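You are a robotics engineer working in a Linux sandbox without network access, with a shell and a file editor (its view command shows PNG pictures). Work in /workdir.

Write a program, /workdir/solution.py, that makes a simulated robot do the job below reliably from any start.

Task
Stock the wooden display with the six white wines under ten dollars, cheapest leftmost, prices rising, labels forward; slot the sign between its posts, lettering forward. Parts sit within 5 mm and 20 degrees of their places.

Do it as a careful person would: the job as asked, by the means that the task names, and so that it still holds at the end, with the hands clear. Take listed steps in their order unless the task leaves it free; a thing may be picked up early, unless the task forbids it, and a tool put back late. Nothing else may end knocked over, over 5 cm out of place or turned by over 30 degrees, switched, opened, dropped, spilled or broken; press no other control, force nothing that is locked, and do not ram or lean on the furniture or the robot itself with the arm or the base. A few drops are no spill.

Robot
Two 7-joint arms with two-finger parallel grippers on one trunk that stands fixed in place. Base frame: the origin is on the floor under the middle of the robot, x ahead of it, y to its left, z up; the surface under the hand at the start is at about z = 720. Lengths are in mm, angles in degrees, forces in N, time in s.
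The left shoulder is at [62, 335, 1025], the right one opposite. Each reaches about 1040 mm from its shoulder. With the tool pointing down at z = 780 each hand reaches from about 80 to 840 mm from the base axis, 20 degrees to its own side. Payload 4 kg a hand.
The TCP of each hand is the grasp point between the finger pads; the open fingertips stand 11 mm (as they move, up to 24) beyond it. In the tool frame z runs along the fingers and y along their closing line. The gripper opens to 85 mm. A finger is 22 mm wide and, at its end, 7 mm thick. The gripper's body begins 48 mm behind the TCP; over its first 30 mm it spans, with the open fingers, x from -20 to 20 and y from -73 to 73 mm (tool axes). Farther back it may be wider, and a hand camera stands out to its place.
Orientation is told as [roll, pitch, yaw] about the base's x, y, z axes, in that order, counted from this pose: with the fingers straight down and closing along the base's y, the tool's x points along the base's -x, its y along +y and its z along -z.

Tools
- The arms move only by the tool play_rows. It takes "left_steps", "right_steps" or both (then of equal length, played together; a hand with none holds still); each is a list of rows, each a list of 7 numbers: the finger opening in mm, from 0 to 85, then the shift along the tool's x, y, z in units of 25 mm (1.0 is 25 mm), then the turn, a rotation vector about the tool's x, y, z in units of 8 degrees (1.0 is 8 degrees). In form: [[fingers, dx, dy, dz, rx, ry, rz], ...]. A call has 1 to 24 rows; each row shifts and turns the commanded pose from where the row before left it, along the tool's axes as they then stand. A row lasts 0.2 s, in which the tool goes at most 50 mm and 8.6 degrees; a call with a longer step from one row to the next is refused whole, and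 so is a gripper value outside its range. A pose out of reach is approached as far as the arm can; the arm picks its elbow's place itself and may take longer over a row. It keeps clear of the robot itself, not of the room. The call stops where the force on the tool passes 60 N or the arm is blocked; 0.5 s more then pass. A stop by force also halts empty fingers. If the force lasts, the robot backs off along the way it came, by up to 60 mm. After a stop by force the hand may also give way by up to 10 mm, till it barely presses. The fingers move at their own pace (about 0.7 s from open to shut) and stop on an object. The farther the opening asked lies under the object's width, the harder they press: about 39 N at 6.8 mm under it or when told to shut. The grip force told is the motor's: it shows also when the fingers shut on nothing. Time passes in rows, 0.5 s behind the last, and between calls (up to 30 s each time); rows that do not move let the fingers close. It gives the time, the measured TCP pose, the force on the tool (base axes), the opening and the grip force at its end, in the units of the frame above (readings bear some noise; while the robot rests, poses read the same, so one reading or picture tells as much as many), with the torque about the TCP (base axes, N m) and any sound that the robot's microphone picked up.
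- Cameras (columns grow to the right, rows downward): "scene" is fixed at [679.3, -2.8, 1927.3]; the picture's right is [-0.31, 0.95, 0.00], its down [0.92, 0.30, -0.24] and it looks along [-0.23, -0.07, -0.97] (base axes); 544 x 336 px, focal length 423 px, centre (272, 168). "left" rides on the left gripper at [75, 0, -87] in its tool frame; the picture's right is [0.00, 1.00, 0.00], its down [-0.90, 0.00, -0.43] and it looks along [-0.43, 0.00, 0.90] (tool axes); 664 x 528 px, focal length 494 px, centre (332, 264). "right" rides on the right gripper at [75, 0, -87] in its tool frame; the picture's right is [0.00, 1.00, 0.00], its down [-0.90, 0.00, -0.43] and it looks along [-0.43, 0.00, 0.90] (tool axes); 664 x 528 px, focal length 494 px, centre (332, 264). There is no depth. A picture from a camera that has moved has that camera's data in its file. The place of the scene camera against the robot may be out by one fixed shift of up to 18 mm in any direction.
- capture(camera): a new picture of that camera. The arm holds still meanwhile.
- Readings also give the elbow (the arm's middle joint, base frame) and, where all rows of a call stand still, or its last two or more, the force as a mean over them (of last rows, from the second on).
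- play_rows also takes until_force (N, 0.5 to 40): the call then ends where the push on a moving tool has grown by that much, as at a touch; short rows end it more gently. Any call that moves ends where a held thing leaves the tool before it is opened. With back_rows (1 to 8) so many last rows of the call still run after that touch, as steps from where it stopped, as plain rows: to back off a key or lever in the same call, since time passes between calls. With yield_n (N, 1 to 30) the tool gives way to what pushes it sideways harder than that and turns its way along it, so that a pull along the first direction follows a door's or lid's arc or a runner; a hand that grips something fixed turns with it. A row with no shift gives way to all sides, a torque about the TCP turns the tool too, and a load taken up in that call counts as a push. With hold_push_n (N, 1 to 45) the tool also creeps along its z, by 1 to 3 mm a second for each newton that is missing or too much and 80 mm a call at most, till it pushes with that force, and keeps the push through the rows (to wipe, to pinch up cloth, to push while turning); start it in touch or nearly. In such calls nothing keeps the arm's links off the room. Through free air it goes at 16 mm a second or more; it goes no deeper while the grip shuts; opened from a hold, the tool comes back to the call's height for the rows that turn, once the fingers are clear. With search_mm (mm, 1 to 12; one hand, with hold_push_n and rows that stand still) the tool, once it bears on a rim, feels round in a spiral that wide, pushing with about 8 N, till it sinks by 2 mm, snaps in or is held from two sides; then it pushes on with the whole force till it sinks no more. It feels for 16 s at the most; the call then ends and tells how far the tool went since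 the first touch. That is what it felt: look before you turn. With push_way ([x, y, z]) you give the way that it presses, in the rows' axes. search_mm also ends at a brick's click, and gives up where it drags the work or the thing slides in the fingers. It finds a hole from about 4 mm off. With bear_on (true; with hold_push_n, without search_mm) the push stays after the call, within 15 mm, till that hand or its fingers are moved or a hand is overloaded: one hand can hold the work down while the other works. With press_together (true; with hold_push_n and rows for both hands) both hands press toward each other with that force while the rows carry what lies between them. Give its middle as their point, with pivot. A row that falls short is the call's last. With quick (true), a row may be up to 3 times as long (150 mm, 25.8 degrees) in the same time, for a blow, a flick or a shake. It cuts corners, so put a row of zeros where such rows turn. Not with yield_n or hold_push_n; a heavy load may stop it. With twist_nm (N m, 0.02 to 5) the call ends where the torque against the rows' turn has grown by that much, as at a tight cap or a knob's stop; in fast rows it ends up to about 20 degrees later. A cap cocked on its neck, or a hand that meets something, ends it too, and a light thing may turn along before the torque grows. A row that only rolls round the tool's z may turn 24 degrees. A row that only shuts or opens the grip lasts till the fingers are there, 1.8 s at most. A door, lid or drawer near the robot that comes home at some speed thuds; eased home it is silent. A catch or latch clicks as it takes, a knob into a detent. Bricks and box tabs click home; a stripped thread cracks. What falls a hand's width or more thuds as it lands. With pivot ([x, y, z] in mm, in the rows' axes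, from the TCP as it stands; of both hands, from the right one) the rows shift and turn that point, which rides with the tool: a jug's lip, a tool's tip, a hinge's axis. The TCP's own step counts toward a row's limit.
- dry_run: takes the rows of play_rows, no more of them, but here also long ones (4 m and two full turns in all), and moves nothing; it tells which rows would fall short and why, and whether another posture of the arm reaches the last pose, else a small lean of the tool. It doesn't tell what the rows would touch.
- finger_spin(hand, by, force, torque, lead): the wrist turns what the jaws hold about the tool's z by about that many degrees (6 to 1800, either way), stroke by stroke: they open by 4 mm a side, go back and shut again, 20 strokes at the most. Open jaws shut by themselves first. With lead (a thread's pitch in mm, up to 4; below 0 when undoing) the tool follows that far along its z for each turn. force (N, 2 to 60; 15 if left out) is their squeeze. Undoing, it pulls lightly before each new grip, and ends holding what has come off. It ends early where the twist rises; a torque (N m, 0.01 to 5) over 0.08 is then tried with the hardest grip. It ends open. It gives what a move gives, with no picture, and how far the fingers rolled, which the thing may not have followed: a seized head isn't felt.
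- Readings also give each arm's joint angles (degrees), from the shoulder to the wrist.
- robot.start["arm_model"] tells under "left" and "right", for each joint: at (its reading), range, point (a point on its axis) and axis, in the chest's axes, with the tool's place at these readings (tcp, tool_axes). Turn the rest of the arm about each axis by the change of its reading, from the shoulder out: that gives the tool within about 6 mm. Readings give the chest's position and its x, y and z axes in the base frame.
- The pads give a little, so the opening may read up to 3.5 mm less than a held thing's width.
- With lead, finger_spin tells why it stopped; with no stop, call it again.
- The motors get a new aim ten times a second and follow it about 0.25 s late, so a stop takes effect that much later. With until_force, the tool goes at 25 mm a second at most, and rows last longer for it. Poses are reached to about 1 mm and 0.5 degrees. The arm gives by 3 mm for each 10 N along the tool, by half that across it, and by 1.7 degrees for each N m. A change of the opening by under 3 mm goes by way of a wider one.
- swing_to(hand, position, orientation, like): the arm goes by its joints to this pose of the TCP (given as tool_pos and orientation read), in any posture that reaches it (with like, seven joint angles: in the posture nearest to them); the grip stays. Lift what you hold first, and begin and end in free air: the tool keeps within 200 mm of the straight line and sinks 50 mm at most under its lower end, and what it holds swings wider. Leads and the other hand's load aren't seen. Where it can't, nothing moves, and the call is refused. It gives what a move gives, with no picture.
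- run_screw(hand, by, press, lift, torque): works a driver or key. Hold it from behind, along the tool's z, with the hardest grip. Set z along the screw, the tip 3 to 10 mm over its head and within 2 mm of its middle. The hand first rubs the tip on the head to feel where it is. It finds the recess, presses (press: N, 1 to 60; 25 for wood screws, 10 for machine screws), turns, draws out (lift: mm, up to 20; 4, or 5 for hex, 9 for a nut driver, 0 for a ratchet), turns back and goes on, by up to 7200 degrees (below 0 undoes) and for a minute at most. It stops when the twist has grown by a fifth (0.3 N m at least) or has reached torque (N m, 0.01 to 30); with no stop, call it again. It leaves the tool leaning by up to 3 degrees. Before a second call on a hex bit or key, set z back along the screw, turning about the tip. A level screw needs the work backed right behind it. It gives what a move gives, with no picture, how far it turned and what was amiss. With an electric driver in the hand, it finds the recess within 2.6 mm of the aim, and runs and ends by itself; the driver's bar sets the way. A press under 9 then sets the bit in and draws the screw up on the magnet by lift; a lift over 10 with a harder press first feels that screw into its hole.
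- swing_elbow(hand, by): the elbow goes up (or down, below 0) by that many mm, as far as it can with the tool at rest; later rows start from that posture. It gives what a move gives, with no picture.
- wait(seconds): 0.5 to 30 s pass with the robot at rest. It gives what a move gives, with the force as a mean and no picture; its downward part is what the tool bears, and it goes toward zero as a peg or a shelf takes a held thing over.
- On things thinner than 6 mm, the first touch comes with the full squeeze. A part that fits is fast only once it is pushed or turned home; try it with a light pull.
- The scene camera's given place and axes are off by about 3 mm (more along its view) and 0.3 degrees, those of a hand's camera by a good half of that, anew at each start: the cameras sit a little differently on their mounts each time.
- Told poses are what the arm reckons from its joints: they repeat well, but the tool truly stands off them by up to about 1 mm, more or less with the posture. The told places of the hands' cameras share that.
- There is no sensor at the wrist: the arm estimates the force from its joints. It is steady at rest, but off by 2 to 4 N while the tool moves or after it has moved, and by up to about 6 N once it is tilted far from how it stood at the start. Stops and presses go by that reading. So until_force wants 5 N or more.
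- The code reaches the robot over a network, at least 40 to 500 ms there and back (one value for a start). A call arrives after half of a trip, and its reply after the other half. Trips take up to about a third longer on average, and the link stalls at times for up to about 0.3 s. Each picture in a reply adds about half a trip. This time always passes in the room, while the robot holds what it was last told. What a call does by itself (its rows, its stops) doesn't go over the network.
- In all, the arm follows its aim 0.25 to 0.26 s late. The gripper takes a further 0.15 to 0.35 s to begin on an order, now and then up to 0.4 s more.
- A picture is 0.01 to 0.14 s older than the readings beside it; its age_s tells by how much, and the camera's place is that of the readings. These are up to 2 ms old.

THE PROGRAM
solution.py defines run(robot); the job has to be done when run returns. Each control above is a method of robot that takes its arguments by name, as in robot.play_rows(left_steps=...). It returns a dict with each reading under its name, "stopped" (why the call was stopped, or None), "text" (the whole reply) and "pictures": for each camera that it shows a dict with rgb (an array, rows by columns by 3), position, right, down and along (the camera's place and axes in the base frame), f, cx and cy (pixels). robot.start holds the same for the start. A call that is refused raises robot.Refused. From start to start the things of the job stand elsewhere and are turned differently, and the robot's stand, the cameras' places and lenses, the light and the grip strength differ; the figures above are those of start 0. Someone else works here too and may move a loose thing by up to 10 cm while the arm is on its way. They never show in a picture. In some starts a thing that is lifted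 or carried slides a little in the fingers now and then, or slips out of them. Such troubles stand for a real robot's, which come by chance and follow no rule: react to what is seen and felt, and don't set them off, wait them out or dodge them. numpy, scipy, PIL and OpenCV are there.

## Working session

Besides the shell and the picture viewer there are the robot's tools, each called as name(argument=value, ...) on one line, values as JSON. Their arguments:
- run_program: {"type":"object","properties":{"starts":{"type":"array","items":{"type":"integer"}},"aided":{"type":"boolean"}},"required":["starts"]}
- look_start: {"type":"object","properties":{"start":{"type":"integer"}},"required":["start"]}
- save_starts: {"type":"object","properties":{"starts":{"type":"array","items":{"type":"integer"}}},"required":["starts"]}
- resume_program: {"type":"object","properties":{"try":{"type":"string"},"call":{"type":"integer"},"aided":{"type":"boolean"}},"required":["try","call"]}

Start 0 reads:
time_s: 0.0
left_tool_pos: [328.2, 183.5, 1182.0]
left_orientation: [0.0, 0.0, -0.1]
left_ft_force: [0.0, 0.0, 0.0]
left_torque: [0.0, 0.0, 0.0]
left_finger_gap: 85.2
left_gripper_force: 0.1
left_joint angles: [20.3, -0.6, -7.9, 82.1, -0.1, 98.4, 151.8]
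left_elbow: [57.0, 337.2, 1446.0]
right_tool_pos: [415.0, -198.9, 1119.7]
right_orientation: [0.1, 0.0, -0.2]
right_ft_force: [0.0, 0.0, 0.0]
right_torque: [0.0, 0.0, 0.0]
right_finger_gap: 85.2
right_gripper_force: 0.0
right_joint angles: [-26.2, 17.9, -64.1, 81.9, 16.0, 90.0, 143.1]
right_elbow: [167.0, -393.0, 1426.8]
chest position: [0.1, -0.1, 1024.8]
chest axes: [[1.0, -0.0002, 0.0], [0.0002, 1.0, 0.0], [0.0, 0.0, 1.0]]
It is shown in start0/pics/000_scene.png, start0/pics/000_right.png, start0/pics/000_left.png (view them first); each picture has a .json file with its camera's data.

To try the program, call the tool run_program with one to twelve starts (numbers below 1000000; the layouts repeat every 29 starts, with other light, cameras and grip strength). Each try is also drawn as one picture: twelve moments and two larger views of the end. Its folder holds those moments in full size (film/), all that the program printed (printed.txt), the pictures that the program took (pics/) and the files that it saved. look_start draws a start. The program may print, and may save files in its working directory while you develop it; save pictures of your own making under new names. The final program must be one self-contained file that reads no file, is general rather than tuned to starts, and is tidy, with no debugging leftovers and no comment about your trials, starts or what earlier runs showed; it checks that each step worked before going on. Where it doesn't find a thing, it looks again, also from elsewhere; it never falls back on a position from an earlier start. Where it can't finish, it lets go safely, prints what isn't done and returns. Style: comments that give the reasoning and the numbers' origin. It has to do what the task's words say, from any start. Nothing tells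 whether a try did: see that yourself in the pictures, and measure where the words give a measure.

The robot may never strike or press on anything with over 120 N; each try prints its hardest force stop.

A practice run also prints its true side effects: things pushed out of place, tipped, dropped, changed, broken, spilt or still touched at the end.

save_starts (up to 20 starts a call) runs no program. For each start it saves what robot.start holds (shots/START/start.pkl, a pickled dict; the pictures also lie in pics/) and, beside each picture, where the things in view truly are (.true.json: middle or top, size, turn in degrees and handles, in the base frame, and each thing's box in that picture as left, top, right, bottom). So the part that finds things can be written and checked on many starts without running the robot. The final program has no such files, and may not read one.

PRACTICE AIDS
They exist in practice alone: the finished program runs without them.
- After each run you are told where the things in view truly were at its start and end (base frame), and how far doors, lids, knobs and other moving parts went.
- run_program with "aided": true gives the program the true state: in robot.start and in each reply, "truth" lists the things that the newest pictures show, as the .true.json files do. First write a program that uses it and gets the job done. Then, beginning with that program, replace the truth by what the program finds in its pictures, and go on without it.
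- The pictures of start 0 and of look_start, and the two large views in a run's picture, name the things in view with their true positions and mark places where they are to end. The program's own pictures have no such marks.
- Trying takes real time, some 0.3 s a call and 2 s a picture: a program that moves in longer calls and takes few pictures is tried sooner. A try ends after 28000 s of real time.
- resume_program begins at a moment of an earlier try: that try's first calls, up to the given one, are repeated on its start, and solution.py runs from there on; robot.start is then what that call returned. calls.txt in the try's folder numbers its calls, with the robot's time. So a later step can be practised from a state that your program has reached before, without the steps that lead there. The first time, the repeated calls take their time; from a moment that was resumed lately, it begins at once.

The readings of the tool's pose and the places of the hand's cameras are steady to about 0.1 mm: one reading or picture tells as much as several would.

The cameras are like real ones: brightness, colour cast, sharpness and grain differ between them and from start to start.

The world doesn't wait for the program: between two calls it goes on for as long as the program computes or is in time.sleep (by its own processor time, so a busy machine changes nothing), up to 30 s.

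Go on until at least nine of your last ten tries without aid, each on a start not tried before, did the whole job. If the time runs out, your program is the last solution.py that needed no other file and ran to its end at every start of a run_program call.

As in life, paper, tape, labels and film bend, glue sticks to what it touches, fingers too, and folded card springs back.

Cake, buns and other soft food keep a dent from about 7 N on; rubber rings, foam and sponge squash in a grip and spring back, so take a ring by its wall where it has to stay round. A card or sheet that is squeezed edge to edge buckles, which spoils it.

```bash
cd /workdir; ls -laR . | head -50; cat start0/pics/*.json; nproc; free -g; python3 -V
```

```text
.:
total 16
drwxr-xr-x  4 agent agent 4096 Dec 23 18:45 .
drwxr-xr-x 22 root  root  4096 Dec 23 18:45 ..
drwxr-xr-x  2 agent agent 4096 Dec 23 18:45 pics
drwxr-xr-x  3 agent agent 4096 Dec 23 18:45 start0

./pics:
total 8
drwxr-xr-x 2 agent agent 4096 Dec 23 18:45 .
drwxr-xr-x 4 agent agent 4096 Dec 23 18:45 ..

./start0:
total 12
drwxr-xr-x 3 agent agent 4096 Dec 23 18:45 .
drwxr-xr-x 4 agent agent 4096 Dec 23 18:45 ..
drwxr-xr-x 2 agent agent 4096 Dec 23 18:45 pics

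./start0/pics:
total 1156
drwxr-xr-x 2 agent agent   4096 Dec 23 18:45 .
drwxr-xr-x 3 agent agent   4096 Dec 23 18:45 ..
-rw-r--r-- 1 agent agent    195 Jan  1  1970 000_left.json
-rw-r--r-- 1 agent agent 424104 Jan  1  1970 000_left.png
-rw-r--r-- 1 agent agent    193 Jan  1  1970 000_right.json
-rw-r--r-- 1 agent agent 434155 Jan  1  1970 000_right.png
-rw-r--r-- 1 agent agent    194 Jan  1  1970 000_scene.json
-rw-r--r-- 1 agent agent 302955 Jan  1  1970 000_scene.png
{"position": [252.7, 183.8, 1269.5], "right": [0.0019, 1.0, -0.0007], "down": [0.9017, -0.0014, 0.4323], "along": [0.4323, -0.0015, -0.9018], "f": 493.5, "cx": 332.0, "cy": 264.0, "age_s": 0.022}{"position": [340.4, -199.2, 1208.0], "right": [0.0033, 1.0, 0.0013], "down": [0.902, -0.0035, 0.4318], "along": [0.4318, -0.0002, -0.902], "f": 493.5, "cx": 332.0, "cy": 264.0, "age_s": 0.027}{"position": [679.3, -2.8, 1927.3], "right": [-0.3055, 0.9522, 0.0], "down": [0.9232, 0.2962, -0.2447], "along": [-0.233, -0.0748, -0.9696], "f": 423.1, "cx": 272.0, "cy": 168.0, "age_s": 0.029}2
               total        used        free      shared  buff/cache   available
Mem:               3           0           3           0           0           3
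Swap:              0           0           0
Python 3.13.15
```

View /workdir/start0/pics/000_scene.png

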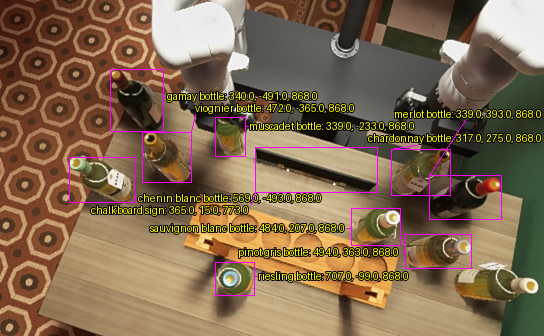

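View /workdir/start0/pics/000_right.png

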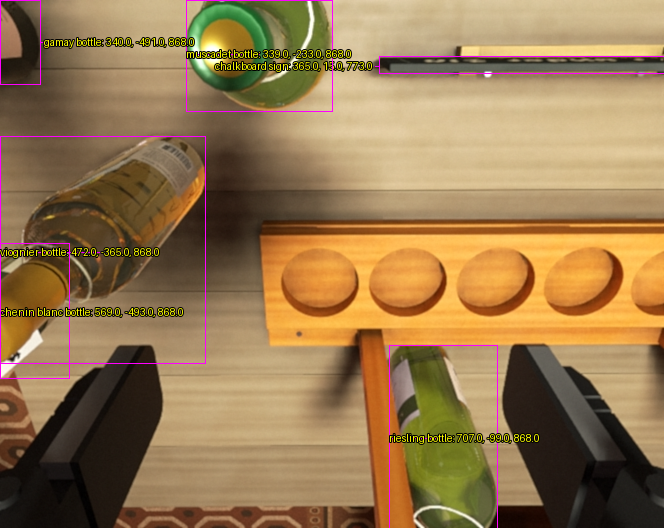

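View /workdir/start0/pics/000_left.png

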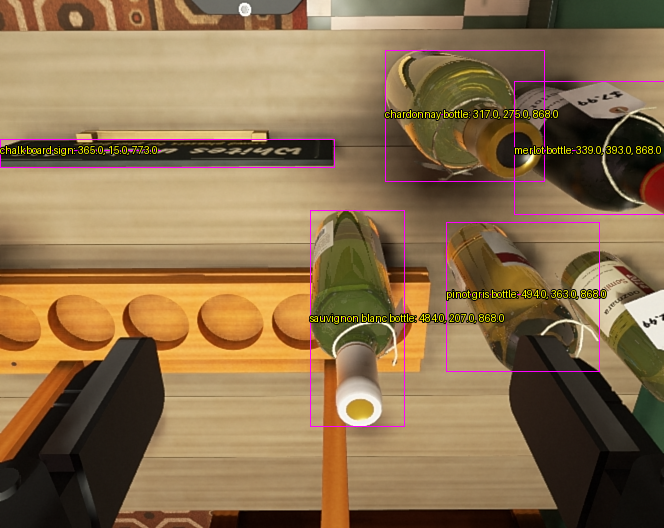

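save_starts(starts=[0,1,2,3,4,5,6,7,8,9,10,11,12,13,14,15,16,17,18,19])

```text
shots/0: start.pkl, pics/000_scene.true.json, pics/000_right.true.json, pics/000_left.true.json
shots/1: start.pkl, pics/000_scene.true.json, pics/000_right.true.json, pics/000_left.true.json
shots/2: start.pkl, pics/000_scene.true.json, pics/000_right.true.json, pics/000_left.true.json
shots/3: start.pkl, pics/000_scene.true.json, pics/000_right.true.json, pics/000_left.true.json
shots/4: start.pkl, pics/000_scene.true.json, pics/000_right.true.json, pics/000_left.true.json
shots/5: start.pkl, pics/000_scene.true.json, pics/000_right.true.json, pics/000_left.true.json
shots/6: start.pkl, pics/000_scene.true.json, pics/000_right.true.json, pics/000_left.true.json
shots/7: start.pkl, pics/000_scene.true.json, pics/000_right.true.json, pics/000_left.true.json
shots/8: start.pkl, pics/000_scene.true.json, pics/000_right.true.json, pics/000_left.true.json
shots/9: start.pkl, pics/000_scene.true.json, pics/000_right.true.json, pics/000_left.true.json
shots/10: start.pkl, pics/000_scene.true.json, pics/000_right.true.json, pics/000_left.true.json
shots/11: start.pkl, pics/000_scene.true.json, pics/000_right.true.json, pics/000_left.true.json
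shots/12: start.pkl, pics/000_scene.true.json, pics/000_right.true.json, pics/000_left.true.json
shots/13: start.pkl, pics/000_scene.true.json, pics/000_right.true.json, pics/000_left.true.json
shots/14: start.pkl, pics/000_scene.true.json, pics/000_right.true.json, pics/000_left.true.json
shots/15: start.pkl, pics/000_scene.true.json, pics/000_right.true.json, pics/000_left.true.json
shots/16: start.pkl, pics/000_scene.true.json, pics/000_right.true.json, pics/000_left.true.json
shots/17: start.pkl, pics/000_scene.true.json, pics/000_right.true.json, pics/000_left.true.json
shots/18: start.pkl, pics/000_scene.true.json, pics/000_right.true.json, pics/000_left.true.json
shots/19: start.pkl, pics/000_scene.true.json, pics/000_right.true.json, pics/000_left.true.json
```

look_start(start=1)

```text
time_s: 0.0
left_tool_pos: [309.1, 214.3, 1245.6]
left_orientation: [0.0, 0.0, -0.1]
left_ft_force: [0.0, 0.0, 0.0]
left_torque: [0.0, 0.0, 0.0]
left_finger_gap: 85.1
left_gripper_force: 0.0
left_joint angles: [89.3, -7.7, 53.9, 73.5, 6.6, 110.9, 146.8]
left_elbow: [67.0, 381.1, 1442.0]
right_tool_pos: [361.8, -101.7, 1153.2]
right_orientation: [0.0, 0.1, -0.1]
right_ft_force: [0.0, 0.0, 0.0]
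right_torque: [0.0, 0.0, 0.0]
right_finger_gap: 85.1
right_gripper_force: 0.0
right_joint angles: [35.9, 9.0, -1.1, 77.0, 0.1, 94.1, 142.9]
right_elbow: [116.0, -295.9, 1440.1]
chest position: [0.0, 0.1, 1024.8]
chest axes: [[1.0, -0.0002, 0.0], [0.0002, 1.0, 0.0], [0.0, 0.0, 1.0]]
pictures: runs/002_start1/pics/000_scene.png, runs/002_start1/pics/000_right.png, runs/002_start1/pics/000_left.png
```

```bash
cd /workdir; ls shots/0 shots/0/pics; cat shots/0/pics/000_scene.true.json; echo; cat shots/0/pics/000_left.true.json; python3 -c "
import pickle
d=pickle.load(open('shots/0/start.pkl','rb'))
for k,v in d.items():
    if k!='pictures': print(k,repr(v))
for k,v in d['pictures'].items(): print(k,{a:(b if a!='rgb' else b.shape) for a,b in v.items()})
"; pip list 2>/dev/null; fc-list | head -30
```

```text
shots/0:
pics
start.pkl

shots/0/pics:
000_left.json
000_left.png
000_left.true.json
000_right.json
000_right.png
000_right.true.json
000_scene.json
000_scene.png
000_scene.true.json
{"time_s": 0.0, "things": [{"name": "pinot gris bottle", "centre": [494.0, 363.0, 868.0], "size": [75.0, 87.0, 296.0], "yaw": -147.0, "tilt": 0, "foot_top_z": [720.0, 1016.0], "box": [405, 234, 471, 268]}, {"name": "riesling bottle", "centre": [707.0, -99.0, 868.0], "size": [75.0, 87.0, 296.0], "yaw": 16.0, "tilt": 0, "foot_top_z": [720.0, 1016.0], "box": [215, 262, 254, 295]}, {"name": "chenin blanc bottle", "centre": [569.0, -493.0, 868.0], "size": [75.0, 87.0, 296.0], "yaw": -171.0, "tilt": 0, "foot_top_z": [720.0, 1016.0], "box": [69, 157, 134, 202]}, {"name": "chardonnay bottle", "centre": [317.0, 275.0, 868.0], "size": [75.0, 87.0, 296.0], "yaw": 80.0, "tilt": 0, "foot_top_z": [720.0, 1016.0], "box": [391, 149, 450, 195]}, {"name": "sauvignon blanc bottle", "centre": [484.0, 207.0,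 868.0], "size": [75.0, 87.0, 296.0], "yaw": 156.0, "tilt": 0, "foot_top_z": [720.0, 1016.0], "box": [351, 208, 400, 245]}, {"name": "viognier bottle", "centre": [472.0, -365.0, 868.0], "size": [75.0, 87.0, 296.0], "yaw": 46.0, "tilt": 0, "foot_top_z": [720.0, 1016.0], "box": [142, 132, 191, 182]}, {"name": "chalkboard sign", "centre": [365.0, 15.0, 773.0], "size": [340.0, 6.0, 95.0], "yaw": -90.0, "tilt": 0, "foot_top_z": [726.0, 821.0], "box": [255, 147, 377, 192]}, {"name": "muscadet bottle", "centre": [339.0, -233.0, 868.0], "size": [75.0, 87.0, 296.0], "yaw": -114.0, "tilt": 0, "foot_top_z": [720.0, 1016.0], "box": [215, 117, 245, 156]}, {"name": "merlot bottle", "centre": [339.0, 393.0, 868.0], "size": [75.0, 87.0, 296.0], "yaw": -76.0, "tilt": 0, "foot_top_z": [720.0, 1016.0], "box": [429, 175, 501, 219]}, {"name": "gamay bottle", "centre": [340.0, -491.0, 868.0], "size": [75.0, 87.0, 296.0], "yaw": -130.0, "tilt": 0, "foot_top_z": [720.0, 1016.0], "box": [110, 69, 163, 131]}]}
{"time_s": 0.0, "things": [{"name": "pinot gris bottle", "centre": [494.0, 363.0, 868.0], "size": [75.0, 87.0, 296.0], "yaw": -147.0, "tilt": 0, "foot_top_z": [720.0, 1016.0], "box": [446, 222, 599, 371]}, {"name": "riesling bottle", "centre": [707.0, -99.0, 868.0], "size": [75.0, 87.0, 296.0], "yaw": 16.0, "tilt": 0, "foot_top_z": [720.0, 1016.0]}, {"name": "chenin blanc bottle", "centre": [569.0, -493.0, 868.0], "size": [75.0, 87.0, 296.0], "yaw": -171.0, "tilt": 0, "foot_top_z": [720.0, 1016.0]}, {"name": "chardonnay bottle", "centre": [317.0, 275.0, 868.0], "size": [75.0, 87.0, 296.0], "yaw": 80.0, "tilt": 0, "foot_top_z": [720.0, 1016.0], "box": [385, 50, 544, 181]}, {"name": "sauvignon blanc bottle", "centre": [484.0, 207.0, 868.0], "size": [75.0, 87.0, 296.0], "yaw": 156.0, "tilt": 0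, "foot_top_z": [720.0, 1016.0], "box": [310, 210, 404, 426]}, {"name": "viognier bottle", "centre": [472.0, -365.0, 868.0], "size": [75.0, 87.0, 296.0], "yaw": 46.0, "tilt": 0, "foot_top_z": [720.0, 1016.0]}, {"name": "chalkboard sign", "centre": [365.0, 15.0, 773.0], "size": [340.0, 6.0, 95.0], "yaw": -90.0, "tilt": 0, "foot_top_z": [726.0, 821.0], "box": [0, 139, 334, 167]}, {"name": "muscadet bottle", "centre": [339.0, -233.0, 868.0], "size": [75.0, 87.0, 296.0], "yaw": -114.0, "tilt": 0, "foot_top_z": [720.0, 1016.0]}, {"name": "merlot bottle", "centre": [339.0, 393.0, 868.0], "size": [75.0, 87.0, 296.0], "yaw": -76.0, "tilt": 0, "foot_top_z": [720.0, 1016.0], "box": [514, 81, 664, 214]}, {"name": "gamay bottle", "centre": [340.0, -491.0, 868.0], "size": [75.0, 87.0, 296.0], "yaw": -130.0, "tilt": 0, "foot_top_z": [720.0, 1016.0]}]}stopped None
text 'time_s: 0.0\nleft_tool_pos: [328.2, 183.5, 1182.0]\nleft_orientation: [0.0, 0.0, -0.1]\nleft_ft_force: [0.0, 0.0, 0.0]\nleft_torque: [0.0, 0.0, 0.0]\nleft_finger_gap: 85.2\nleft_gripper_force: 0.1\nleft_joint angles: [20.3, -0.6, -7.9, 82.1, -0.1, 98.4, 151.8]\nleft_elbow: [57.0, 337.2, 1446.0]\nright_tool_pos: [415.0, -198.9, 1119.7]\nright_orientation: [0.1, 0.0, -0.2]\nright_ft_force: [0.0, 0.0, 0.0]\nright_torque: [0.0, 0.0, 0.0]\nright_finger_gap: 85.2\nright_gripper_force: 0.0\nright_joint angles: [-26.2, 17.9, -64.1, 81.9, 16.0, 90.0, 143.1]\nright_elbow: [167.0, -393.0, 1426.8]\nchest position: [0.1, -0.1, 1024.8]\nchest axes: [[1.0, -0.0002, 0.0], [0.0002, 1.0, 0.0], [0.0, 0.0, 1.0]]'
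time_s 0.0
left_tool_pos [328.2, 183.5, 1182.0]
left_orientation [0.0, 0.0, -0.1]
left_ft_force [0.0, 0.0, 0.0]
left_torque [0.0, 0.0, 0.0]
left_finger_gap 85.2
left_gripper_force 0.1
left_joint angles [20.3, -0.6, -7.9, 82.1, -0.1, 98.4, 151.8]
left_elbow [57.0, 337.2, 1446.0]
right_tool_pos [415.0, -198.9, 1119.7]
right_orientation [0.1, 0.0, -0.2]
right_ft_force [0.0, 0.0, 0.0]
right_torque [0.0, 0.0, 0.0]
right_finger_gap 85.2
right_gripper_force 0.0
right_joint angles [-26.2, 17.9, -64.1, 81.9, 16.0, 90.0, 143.1]
right_elbow [167.0, -393.0, 1426.8]
chest position [0.1, -0.1, 1024.8]
chest axes [[1.0, -0.0002, 0.0], [0.0002, 1.0, 0.0], [0.0, 0.0, 1.0]]
arm_model {'left': {'at': [20.35, -0.55, -7.89, 82.12, -0.09, 98.4, 151.81], 'range': [[-175.0, 175.0], [-126.0, 126.0], [-175.0, 175.0], [2.0, 145.0], [-175.0, 175.0], [-117.0, 117.0], [-175.0, 175.0]], 'point': [[60.0, 330.0, -128.4], [61.9, 335.0, 0.0], [62.2, 341.7, 210.4], [57.3, 336.8, 420.7], [235.9, 233.6, 451.3], [328.1, 183.9, 466.8], [328.1, 183.6, 299.4]], 'axis': [[0.0, 0.0, -1.0], [0.3477, 0.9376, 0.0], [-0.0091, 0.0034, 1.0], [0.4732, 0.881, 0.0013], [0.8714, -0.4682, 0.1467], [0.4734, 0.8809, -0.0003], [0.0004, -0.0005, -1.0]], 'slides': [False, False, False, False, False, False, False], 'tcp': [328.1, 183.5, 157.3], 'tool_axes': [[-1.0, 0.0011, -0.0004], [0.0012, 1.0, -0.0005], [0.0004, -0.0005, -1.0]]}, 'right': {'at': [-26.18, 17.91, -64.11, 81.87, 15.99, 90.04, 143.08], 'range': [[-175.0, 175.0], [-126.0, 126.0], [-175.0, 175.0], [2.0, 145.0], [-175.0, 175.0], [-117.0, 117.0], [-175.0, 175.0]], 'point': [[60.0, -330.0, -128.4], [57.6, -334.8, 0.0], [112.9, -369.1, 200.2], [167.3, -392.7, 402.1], [330.5, -263.0, 404.2], [415.3, -199.5, 404.4], [415.2, -199.1, 237.0]], 'axis': [[0.0, 0.0, 1.0], [0.4411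, 0.8974, 0.0], [-0.2759, 0.1356, -0.9516], [-0.5757, 0.7695, 0.2766], [-0.801, -0.5987, -0.0016], [-0.5987, 0.801, 0.0011], [0.0, -0.0014, 1.0]], 'slides': [False, False, False, False, False, False, False], 'tcp': [415.2, -198.9, 94.9], 'tool_axes': [[-1.0, 0.0025, 0.0], [0.0025, 1.0, 0.0014], [0.0, 0.0014, -1.0]]}}
scene {'position': array([ 679.3,   -2.8, 1927.3]), 'right': array([-0.3055,  0.9522,  0.    ]), 'down': array([ 0.9232,  0.2962, -0.2447]), 'along': array([-0.233 , -0.0748, -0.9696]), 'f': 423.1, 'cx': 272.0, 'cy': 168.0, 'age_s': 0.029, 'rgb': (336, 544, 3)}
right {'position': array([ 340.4, -199.2, 1208. ]), 'right': array([0.0033, 1.    , 0.0013]), 'down': array([ 0.902 , -0.0035,  0.4318]), 'along': array([ 4.318e-01, -2.000e-04, -9.020e-01]), 'f': 493.5, 'cx': 332.0, 'cy': 264.0, 'age_s': 0.027, 'rgb': (528, 664, 3)}
left {'position': array([ 252.7,  183.8, 1269.5]), 'right': array([ 1.9e-03,  1.0e+00, -7.0e-04]), 'down': array([ 0.9017, -0.0014,  0.4323]), 'along': array([ 0.4323, -0.0015, -0.9018]), 'f': 493.5, 'cx': 332.0, 'cy': 264.0, 'age_s': 0.022, 'rgb': (528, 664, 3)}bash: fc-list: command not found
```

View /workdir/runs/002_start1/pics/000_scene.png

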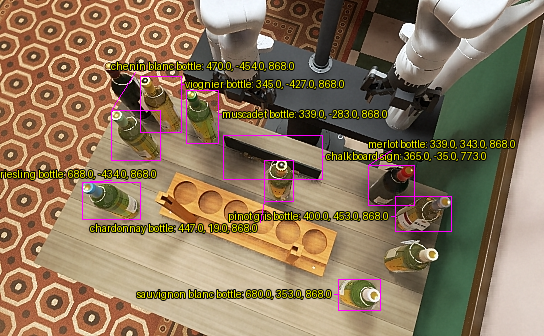

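```bash
cd /workdir; mkdir -p tmp; python3 -c "
import cv2,numpy as np,json,pickle,scipy,PIL
print(cv2.__version__,np.__version__,scipy.__version__,PIL.__version__)
ims=[cv2.imread(f'shots/{i}/pics/000_scene.png') for i in range(20)]
print([i.shape for i in ims])
ims=[cv2.resize(i,(544,336)) for i in ims]
cv2.imwrite('tmp/m1.png',np.vstack([np.hstack(ims[r*3:r*3+3]) for r in range(3)]))
cv2.imwrite('tmp/m2.png',np.vstack([np.hstack(ims[9+r*3:9+r*3+3]) for r in range(3)]))
cv2.imwrite('tmp/s0.png',cv2.resize(ims[0],None,fx=3,fy=3,interpolation=cv2.INTER_CUBIC))
for i in range(20):
    T={}
    for c in ['scene','left','right']:
        for t in json.load(open(f'shots/{i}/pics/000_{c}.true.json'))['things']: T[t['name']]=t
    d=pickle.load(open(f'shots/{i}/start.pkl','rb'))
    print(i,d['left_tool_pos'],d['right_tool_pos'],d['chest position'],d['pictures']['scene']['position'],d['pictures']['scene']['f'],d['pictures']['left']['f'],d['pictures']['right']['f'])
    print('   ',' '.join(f\"{n[:5]}({t['centre'][0]:.0f},{t['centre'][1]:.0f},{t['centre'][2]:.0f};{t['yaw']:.0f})\" for n,t in sorted(T.items())))
"; python3 -c "
import pkgutil; print([m.name for m in pkgutil.iter_modules() if 'site' in str(m.module_finder)])"; find / -iname '*.ttf' -o -iname '*.otf' 2>/dev/null | grep -v ^/proc | head; which gcc g++ cc
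```

```text
4.12.0 2.3.5 1.16.1 12.3.0
[(336, 544, 3), (336, 544, 3), (336, 544, 3), (336, 544, 3), (336, 544, 3), (336, 544, 3), (336, 544, 3), (336, 544, 3), (336, 544, 3), (336, 544, 3), (336, 544, 3), (336, 544, 3), (336, 544, 3), (336, 544, 3), (336, 544, 3), (336, 544, 3), (336, 544, 3), (336, 544, 3), (336, 544, 3), (336, 544, 3)]
0 [328.2, 183.5, 1182.0] [415.0, -198.9, 1119.7] [0.1, -0.1, 1024.8] [ 679.3   -2.8 1927.3] 423.1 493.5 493.5
    chalk(365,15,773;-90) chard(317,275,868;80) cheni(569,-493,868;-171) gamay(340,-491,868;-130) merlo(339,393,868;-76) musca(339,-233,868;-114) pinot(494,363,868;-147) riesl(707,-99,868;16) sauvi(484,207,868;156) viogn(472,-365,868;46)
1 [309.1, 214.3, 1245.6] [361.8, -101.7, 1153.2] [0.0, 0.1, 1024.8] [ 737.1   92.1 1973.8] 375.6 493.5 493.5
    chalk(365,-35,773;-90) chard(447,19,868;-24) cheni(470,-454,868;-79) merlo(339,343,868;-76) musca(339,-283,868;-114) pinot(400,453,868;83) riesl(688,-434,868;23) sauvi(680,353,868;170) viogn(345,-427,868;-90)
2 [326.9, 186.3, 1187.6] [440.4, -132.0, 1120.1] [-0.2, 0.0, 1024.7] [ 468.5  -24.8 2061.6] 393.1 493.5 493.5
    chalk(315,-35,773;-90) chard(377,228,868;-164) cheni(526,-559,868;57) merlo(289,343,868;-76) musca(289,-283,868;-114) pinot(340,472,868;132) riesl(386,-151,868;159) sauvi(502,298,868;140) viogn(481,-388,868;-87)
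3 [407.2, 213.8, 1119.7] [355.4, -122.8, 1182.1] [-0.1, 0.1, 1024.8] [ 733.9  120.8 1891.8] 318.8 493.5 493.5
    chalk(315,15,773;-90) chard(404,111,868;-87) cheni(693,-292,868;-71) merlo(289,393,868;-76) musca(289,-233,868;-114) pinot(406,334,868;161) riesl(408,-302,868;0) sauvi(776,283,868;4) semil(480,502,868;-60) viogn(509,-463,868;-43)
4 [350.4, 138.2, 1159.8] [348.2, -142.9, 1184.9] [-0.1, 0.1, 1024.8] [ 528.3 -362.3 2002.9] 269.1 493.5 493.5
    chalk(365,-35,773;-90) chard(718,321,868;-90) cheni(567,-480,868;55) merlo(339,344,868;-76) musca(339,-283,868;-114) pinot(354,493,868;-164) riesl(797,-410,868;39) sauvi(465,153,868;117) viogn(453,-399,868;0)
5 [417.7, 193.2, 1157.0] [300.7, -577.0, 1120.6] [0.0, 0.1, 1024.8] [ 869.9 -259.7 1978.8] 341.2 493.5 493.5
    chalk(415,-85,773;-90) chard(491,-64,868;12) cheni(624,-471,868;69) gamay(390,-591,868;-130) merlo(389,293,868;-76) musca(389,-333,868;-114) pinot(382,415,868;165) riesl(795,-506,868;110) sauvi(521,153,868;128) semil(580,402,868;-60) viogn(496,-471,868;-9)
6 [330.7, 180.4, 1210.7] [346.6, -146.5, 1195.3] [0.0, -0.0, 1024.9] [ 482.4  107.1 1970.1] 325.9 493.5 493.5
    chalk(365,-85,773;-90) chard(438,156,868;-12) cheni(746,-237,868;104) merlo(339,293,868;-76) musca(339,-333,868;-114) pinot(412,408,868;88) riesl(481,-221,868;-4) sauvi(736,276,868;-139) viogn(639,-443,868;-142)
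7 [415.0, 198.6, 1120.2] [363.1, -98.0, 1180.6] [-0.2, 0.0, 1024.7] [ 444.1   88.6 2090. ] 274.8 493.5 493.5
    chalk(315,-35,773;-90) chard(423,44,868;89) cheni(442,-428,868;139) merlo(289,343,868;-76) musca(289,-283,868;-114) pinot(311,469,868;-27) riesl(443,-556,868;26) sauvi(750,282,868;11) semil(480,452,868;-60) viogn(651,-437,868;100)
8 [290.4, 239.5, 1245.6] [374.1, -35.6, 1235.2] [-0.0, 0.1, 1024.8] [ 679.1 -160.6 1891.7] 282.0 493.5 493.5
    chalk(315,65,773;-90) chard(433,159,868;167) cheni(706,-280,868;-2) musca(289,-183,868;-114) pinot(454,421,868;-43) riesl(490,-309,868;50) sauvi(334,301,868;104) viogn(335,-326,868;86)
9 [405.1, 216.5, 1170.5] [454.0, -71.5, 1120.9] [-0.1, -0.2, 1024.9] [ 625.4   -7.5 1950.7] 378.0 493.5 493.5
    chalk(315,65,773;-90) chard(330,550,868;-82) cheni(576,-321,868;126) merlo(289,443,868;-76) pinot(396,349,868;0) riesl(705,-108,868;76) sauvi(702,248,868;-66) viogn(391,73,868;1)
10 [315.3, 203.9, 1211.1] [373.4, -47.1, 1240.8] [0.1, 0.0, 1024.8] [ 808.4  -11.6 1996.5] 390.3 493.5 493.5
    chalk(365,65,773;-90) chard(467,335,868;50) cheni(657,-425,868;137) merlo(339,443,868;-76) musca(339,-183,868;-114) pinot(344,582,868;4) riesl(516,-272,868;67) sauvi(759,376,868;-167) viogn(341,-310,868;-131)
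11 [404.0, 218.9, 1141.8] [368.4, -76.2, 1165.9] [-0.1, -0.1, 1024.8] [ 812.3 -131.6 1914.4] 282.8 493.5 493.5
    chalk(365,65,773;-90) chard(452,125,868;118) cheni(793,-336,868;-94) merlo(339,443,868;-76) musca(339,-183,868;-114) pinot(419,297,868;78) riesl(485,-340,868;-154) sauvi(683,386,868;24) viogn(343,-311,868;-12)
12 [398.1, 229.9, 1171.2] [370.9, -63.0, 1167.0] [0.0, -0.0, 1024.8] [ 719.6 -177.1 1935. ] 255.1 493.5 493.5
    chalk(365,-35,773;-90) chard(478,227,868;4) cheni(743,-325,868;105) merlo(339,343,868;-76) musca(339,-283,868;-114) pinot(355,459,868;-172) riesl(467,-149,868;-103) sauvi(614,300,868;-41) semil(530,452,868;-60) viogn(622,-424,868;80)
13 [331.0, 178.8, 1205.9] [346.8, -146.2, 1187.9] [-0.0, 0.0, 1024.7] [ 560.4  335.  1971.6] 332.4 493.5 493.5
    chalk(315,-35,773;-90) chard(398,-40,868;-105) cheni(432,-530,868;-178) merlo(289,344,868;-76) musca(289,-283,868;-114) pinot(360,452,868;-179) riesl(722,-357,868;-106) sauvi(662,180,868;-96) viogn(556,-417,868;25)
14 [412.1, 460.0, 1149.9] [375.1, 32.1, 1119.3] [0.2, -0.0, 1024.8] [ 644.   198.7 2048.7] 401.3 493.5 493.5
    chalk(315,165,773;-90) chard(351,418,868;120) cheni(333,-207,868;132) merlo(289,543,868;-76) musca(289,-83,868;-114) pinot(305,672,868;-8) riesl(548,-183,868;134) sauvi(673,336,868;146) semil(480,652,868;-60) viogn(679,-306,868;-168)
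15 [404.0, 219.9, 1172.0] [344.9, -150.6, 1168.1] [-0.1, -0.0, 1024.9] [ 720.4 -321.2 1954.8] 263.8 493.5 493.5
    chalk(365,-35,773;-90) chard(477,72,868;149) cheni(578,-538,868;72) merlo(339,344,868;-76) musca(339,-283,868;-114) pinot(403,476,868;-68) riesl(560,-352,868;145) sauvi(691,330,868;-78) semil(530,452,868;-60) viogn(330,-412,868;156)
16 [352.2, 132.6, 1167.6] [334.1, -173.6, 1210.0] [-0.0, -0.2, 1024.7] [ 611.3  -22.9 1931.6] 266.4 493.5 493.5
    chalk(365,-35,773;-90) chard(447,17,868;-15) cheni(666,-441,868;145) merlo(339,344,868;-76) musca(339,-283,868;-114) pinot(563,324,868;150) riesl(515,-358,868;158) sauvi(839,239,868;30) viogn(376,-414,868;-114)
17 [330.8, 178.2, 1194.6] [439.7, -133.9, 1140.8] [0.1, 0.0, 1024.9] [ 597.4  -31.7 2044.4] 323.0 493.5 493.5
    chalk(365,-35,773;-90) chard(458,71,868;26) cheni(555,-489,868;-166) merlo(339,343,868;-76) musca(339,-283,868;-114) pinot(351,454,868;180) riesl(673,-444,868;-8) sauvi(790,422,868;81) viogn(324,-409,868;-12)
18 [377.0, 262.7, 1195.2] [362.9, -97.7, 1208.8] [-0.0, 0.0, 1024.9] [ 485.6    5.8 1915.5] 408.9 493.5 493.5
    chalk(315,65,773;-90) chard(382,147,868;-90) cheni(410,-351,868;178) merlo(289,443,868;-76) musca(289,-183,868;-114) pinot(442,383,868;-79) riesl(581,-320,868;-74) sauvi(393,273,868;-7) viogn(290,-312,868;-120)
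19 [364.3, 280.8, 1194.6] [375.7, -22.3, 1120.0] [0.1, 0.1, 1024.8] [ 722.4  156.5 2043.1] 388.7 493.5 493.5
    chalk(365,65,773;-90) chard(436,45,868;177) cheni(749,-398,868;-79) merlo(339,443,868;-76) musca(339,-183,868;-114) pinot(395,578,868;128) riesl(718,-178,868;-110) sauvi(498,383,868;-22) viogn(556,-412,868;-74)
['OpenGL', 'PIL', 'absl', 'etils', 'fsspec', 'glfw', 'importlib_resources', 'mujoco', 'numpy', 'scipy', 'typing_extensions', 'zipp']
which: no g++ in (/usr/local/sbin:/usr/local/bin:/usr/sbin:/usr/bin:/sbin:/bin)
which: no cc in (/usr/local/sbin:/usr/local/bin:/usr/sbin:/usr/bin:/sbin:/bin)
```

View /workdir/tmp/m1.png

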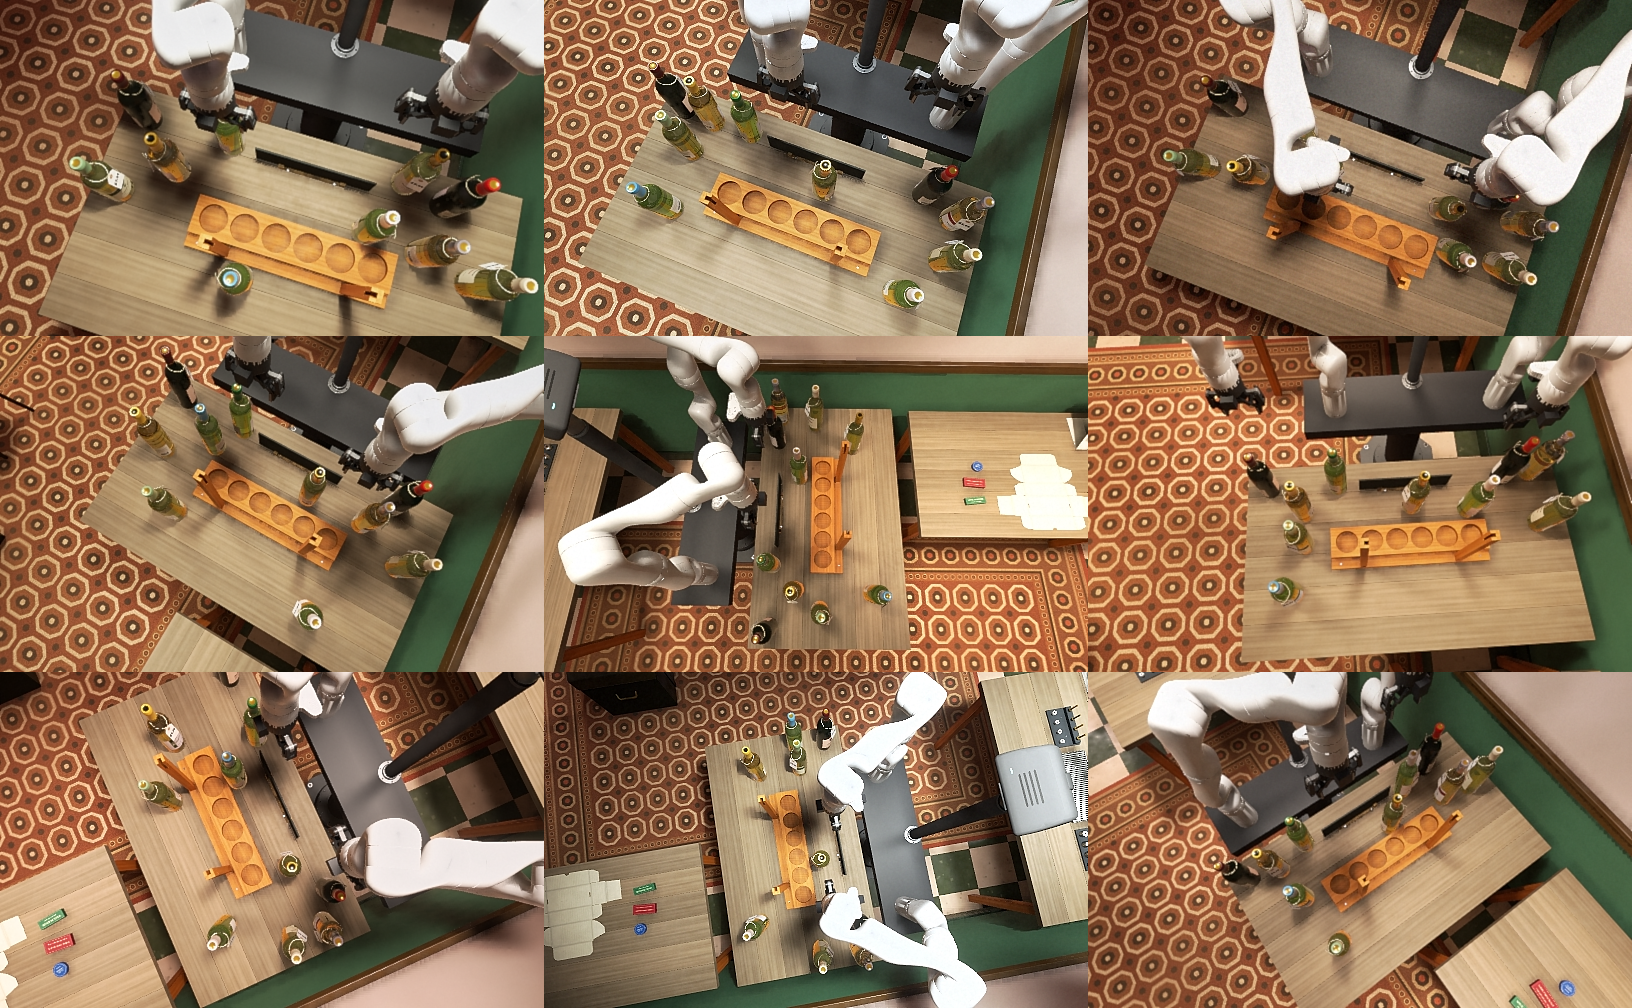

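View /workdir/tmp/s0.png

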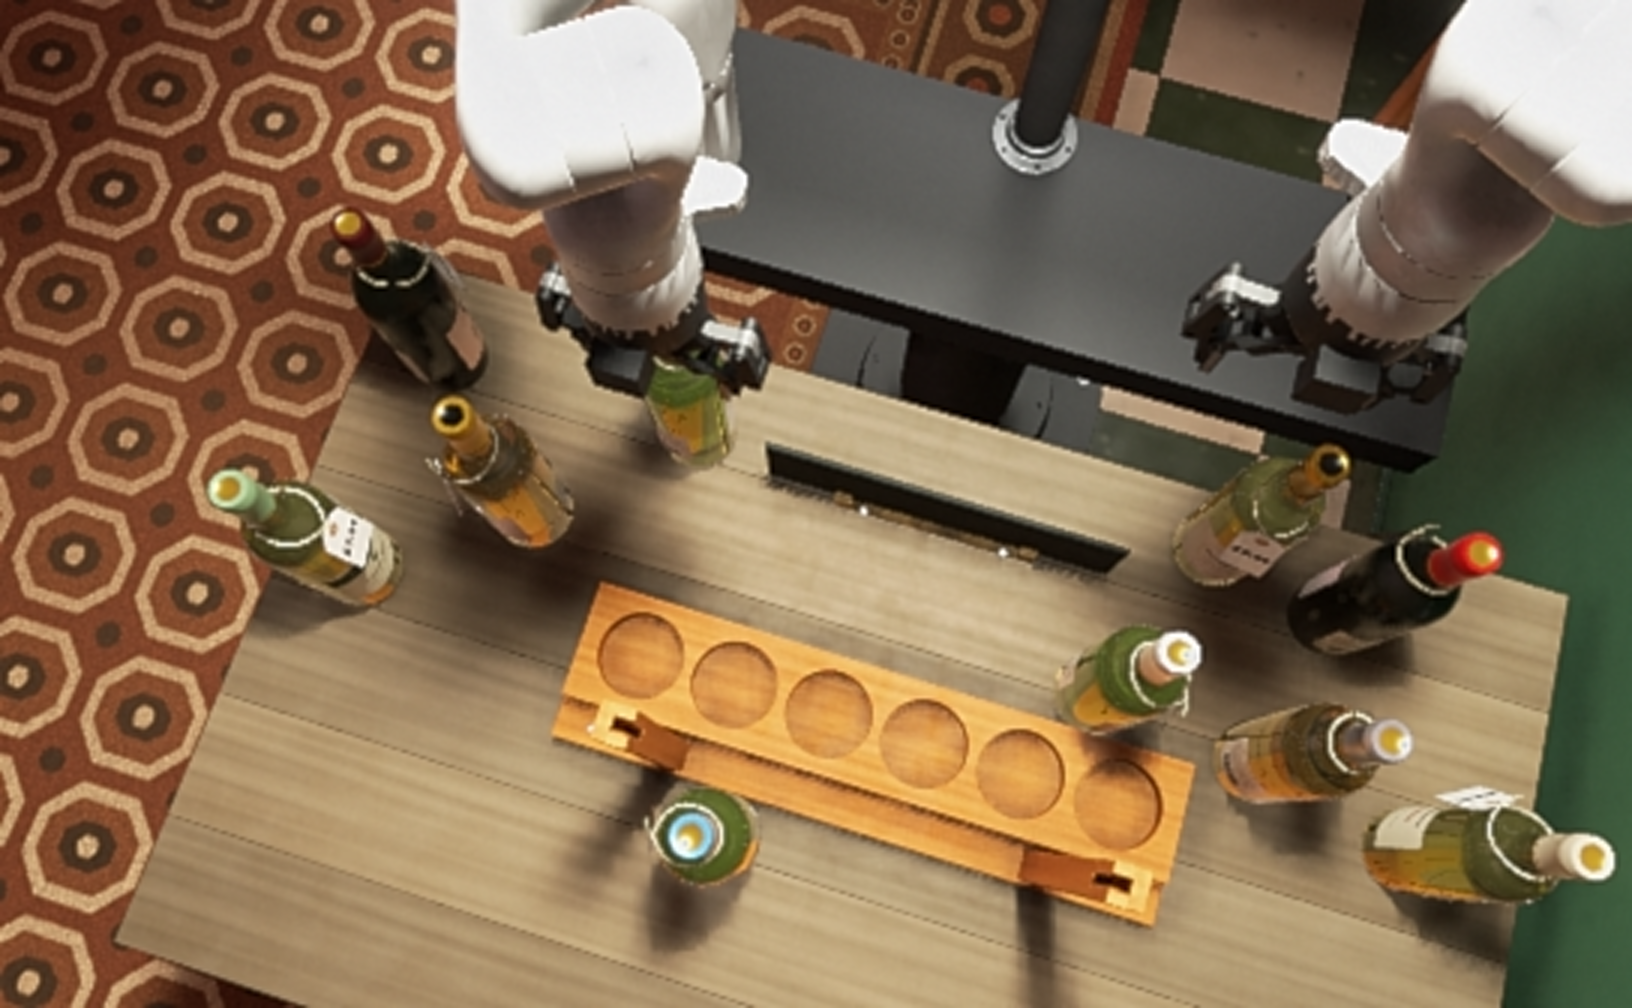

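```bash
cd /workdir; python3 -c "
import cv2,numpy as np
for k in range(3):
    ims=[cv2.imread(f'shots/{i}/pics/000_{c}.png') for i in range(k*3,k*3+3) for c in ['right','left']]
    ims=[cv2.rotate(i,cv2.ROTATE_180) for i in ims]
    cv2.imwrite(f'tmp/h{k}.png',np.vstack([np.hstack(ims[1::2]),np.hstack(ims[0::2])]))
"
```

```text
(no output)
```

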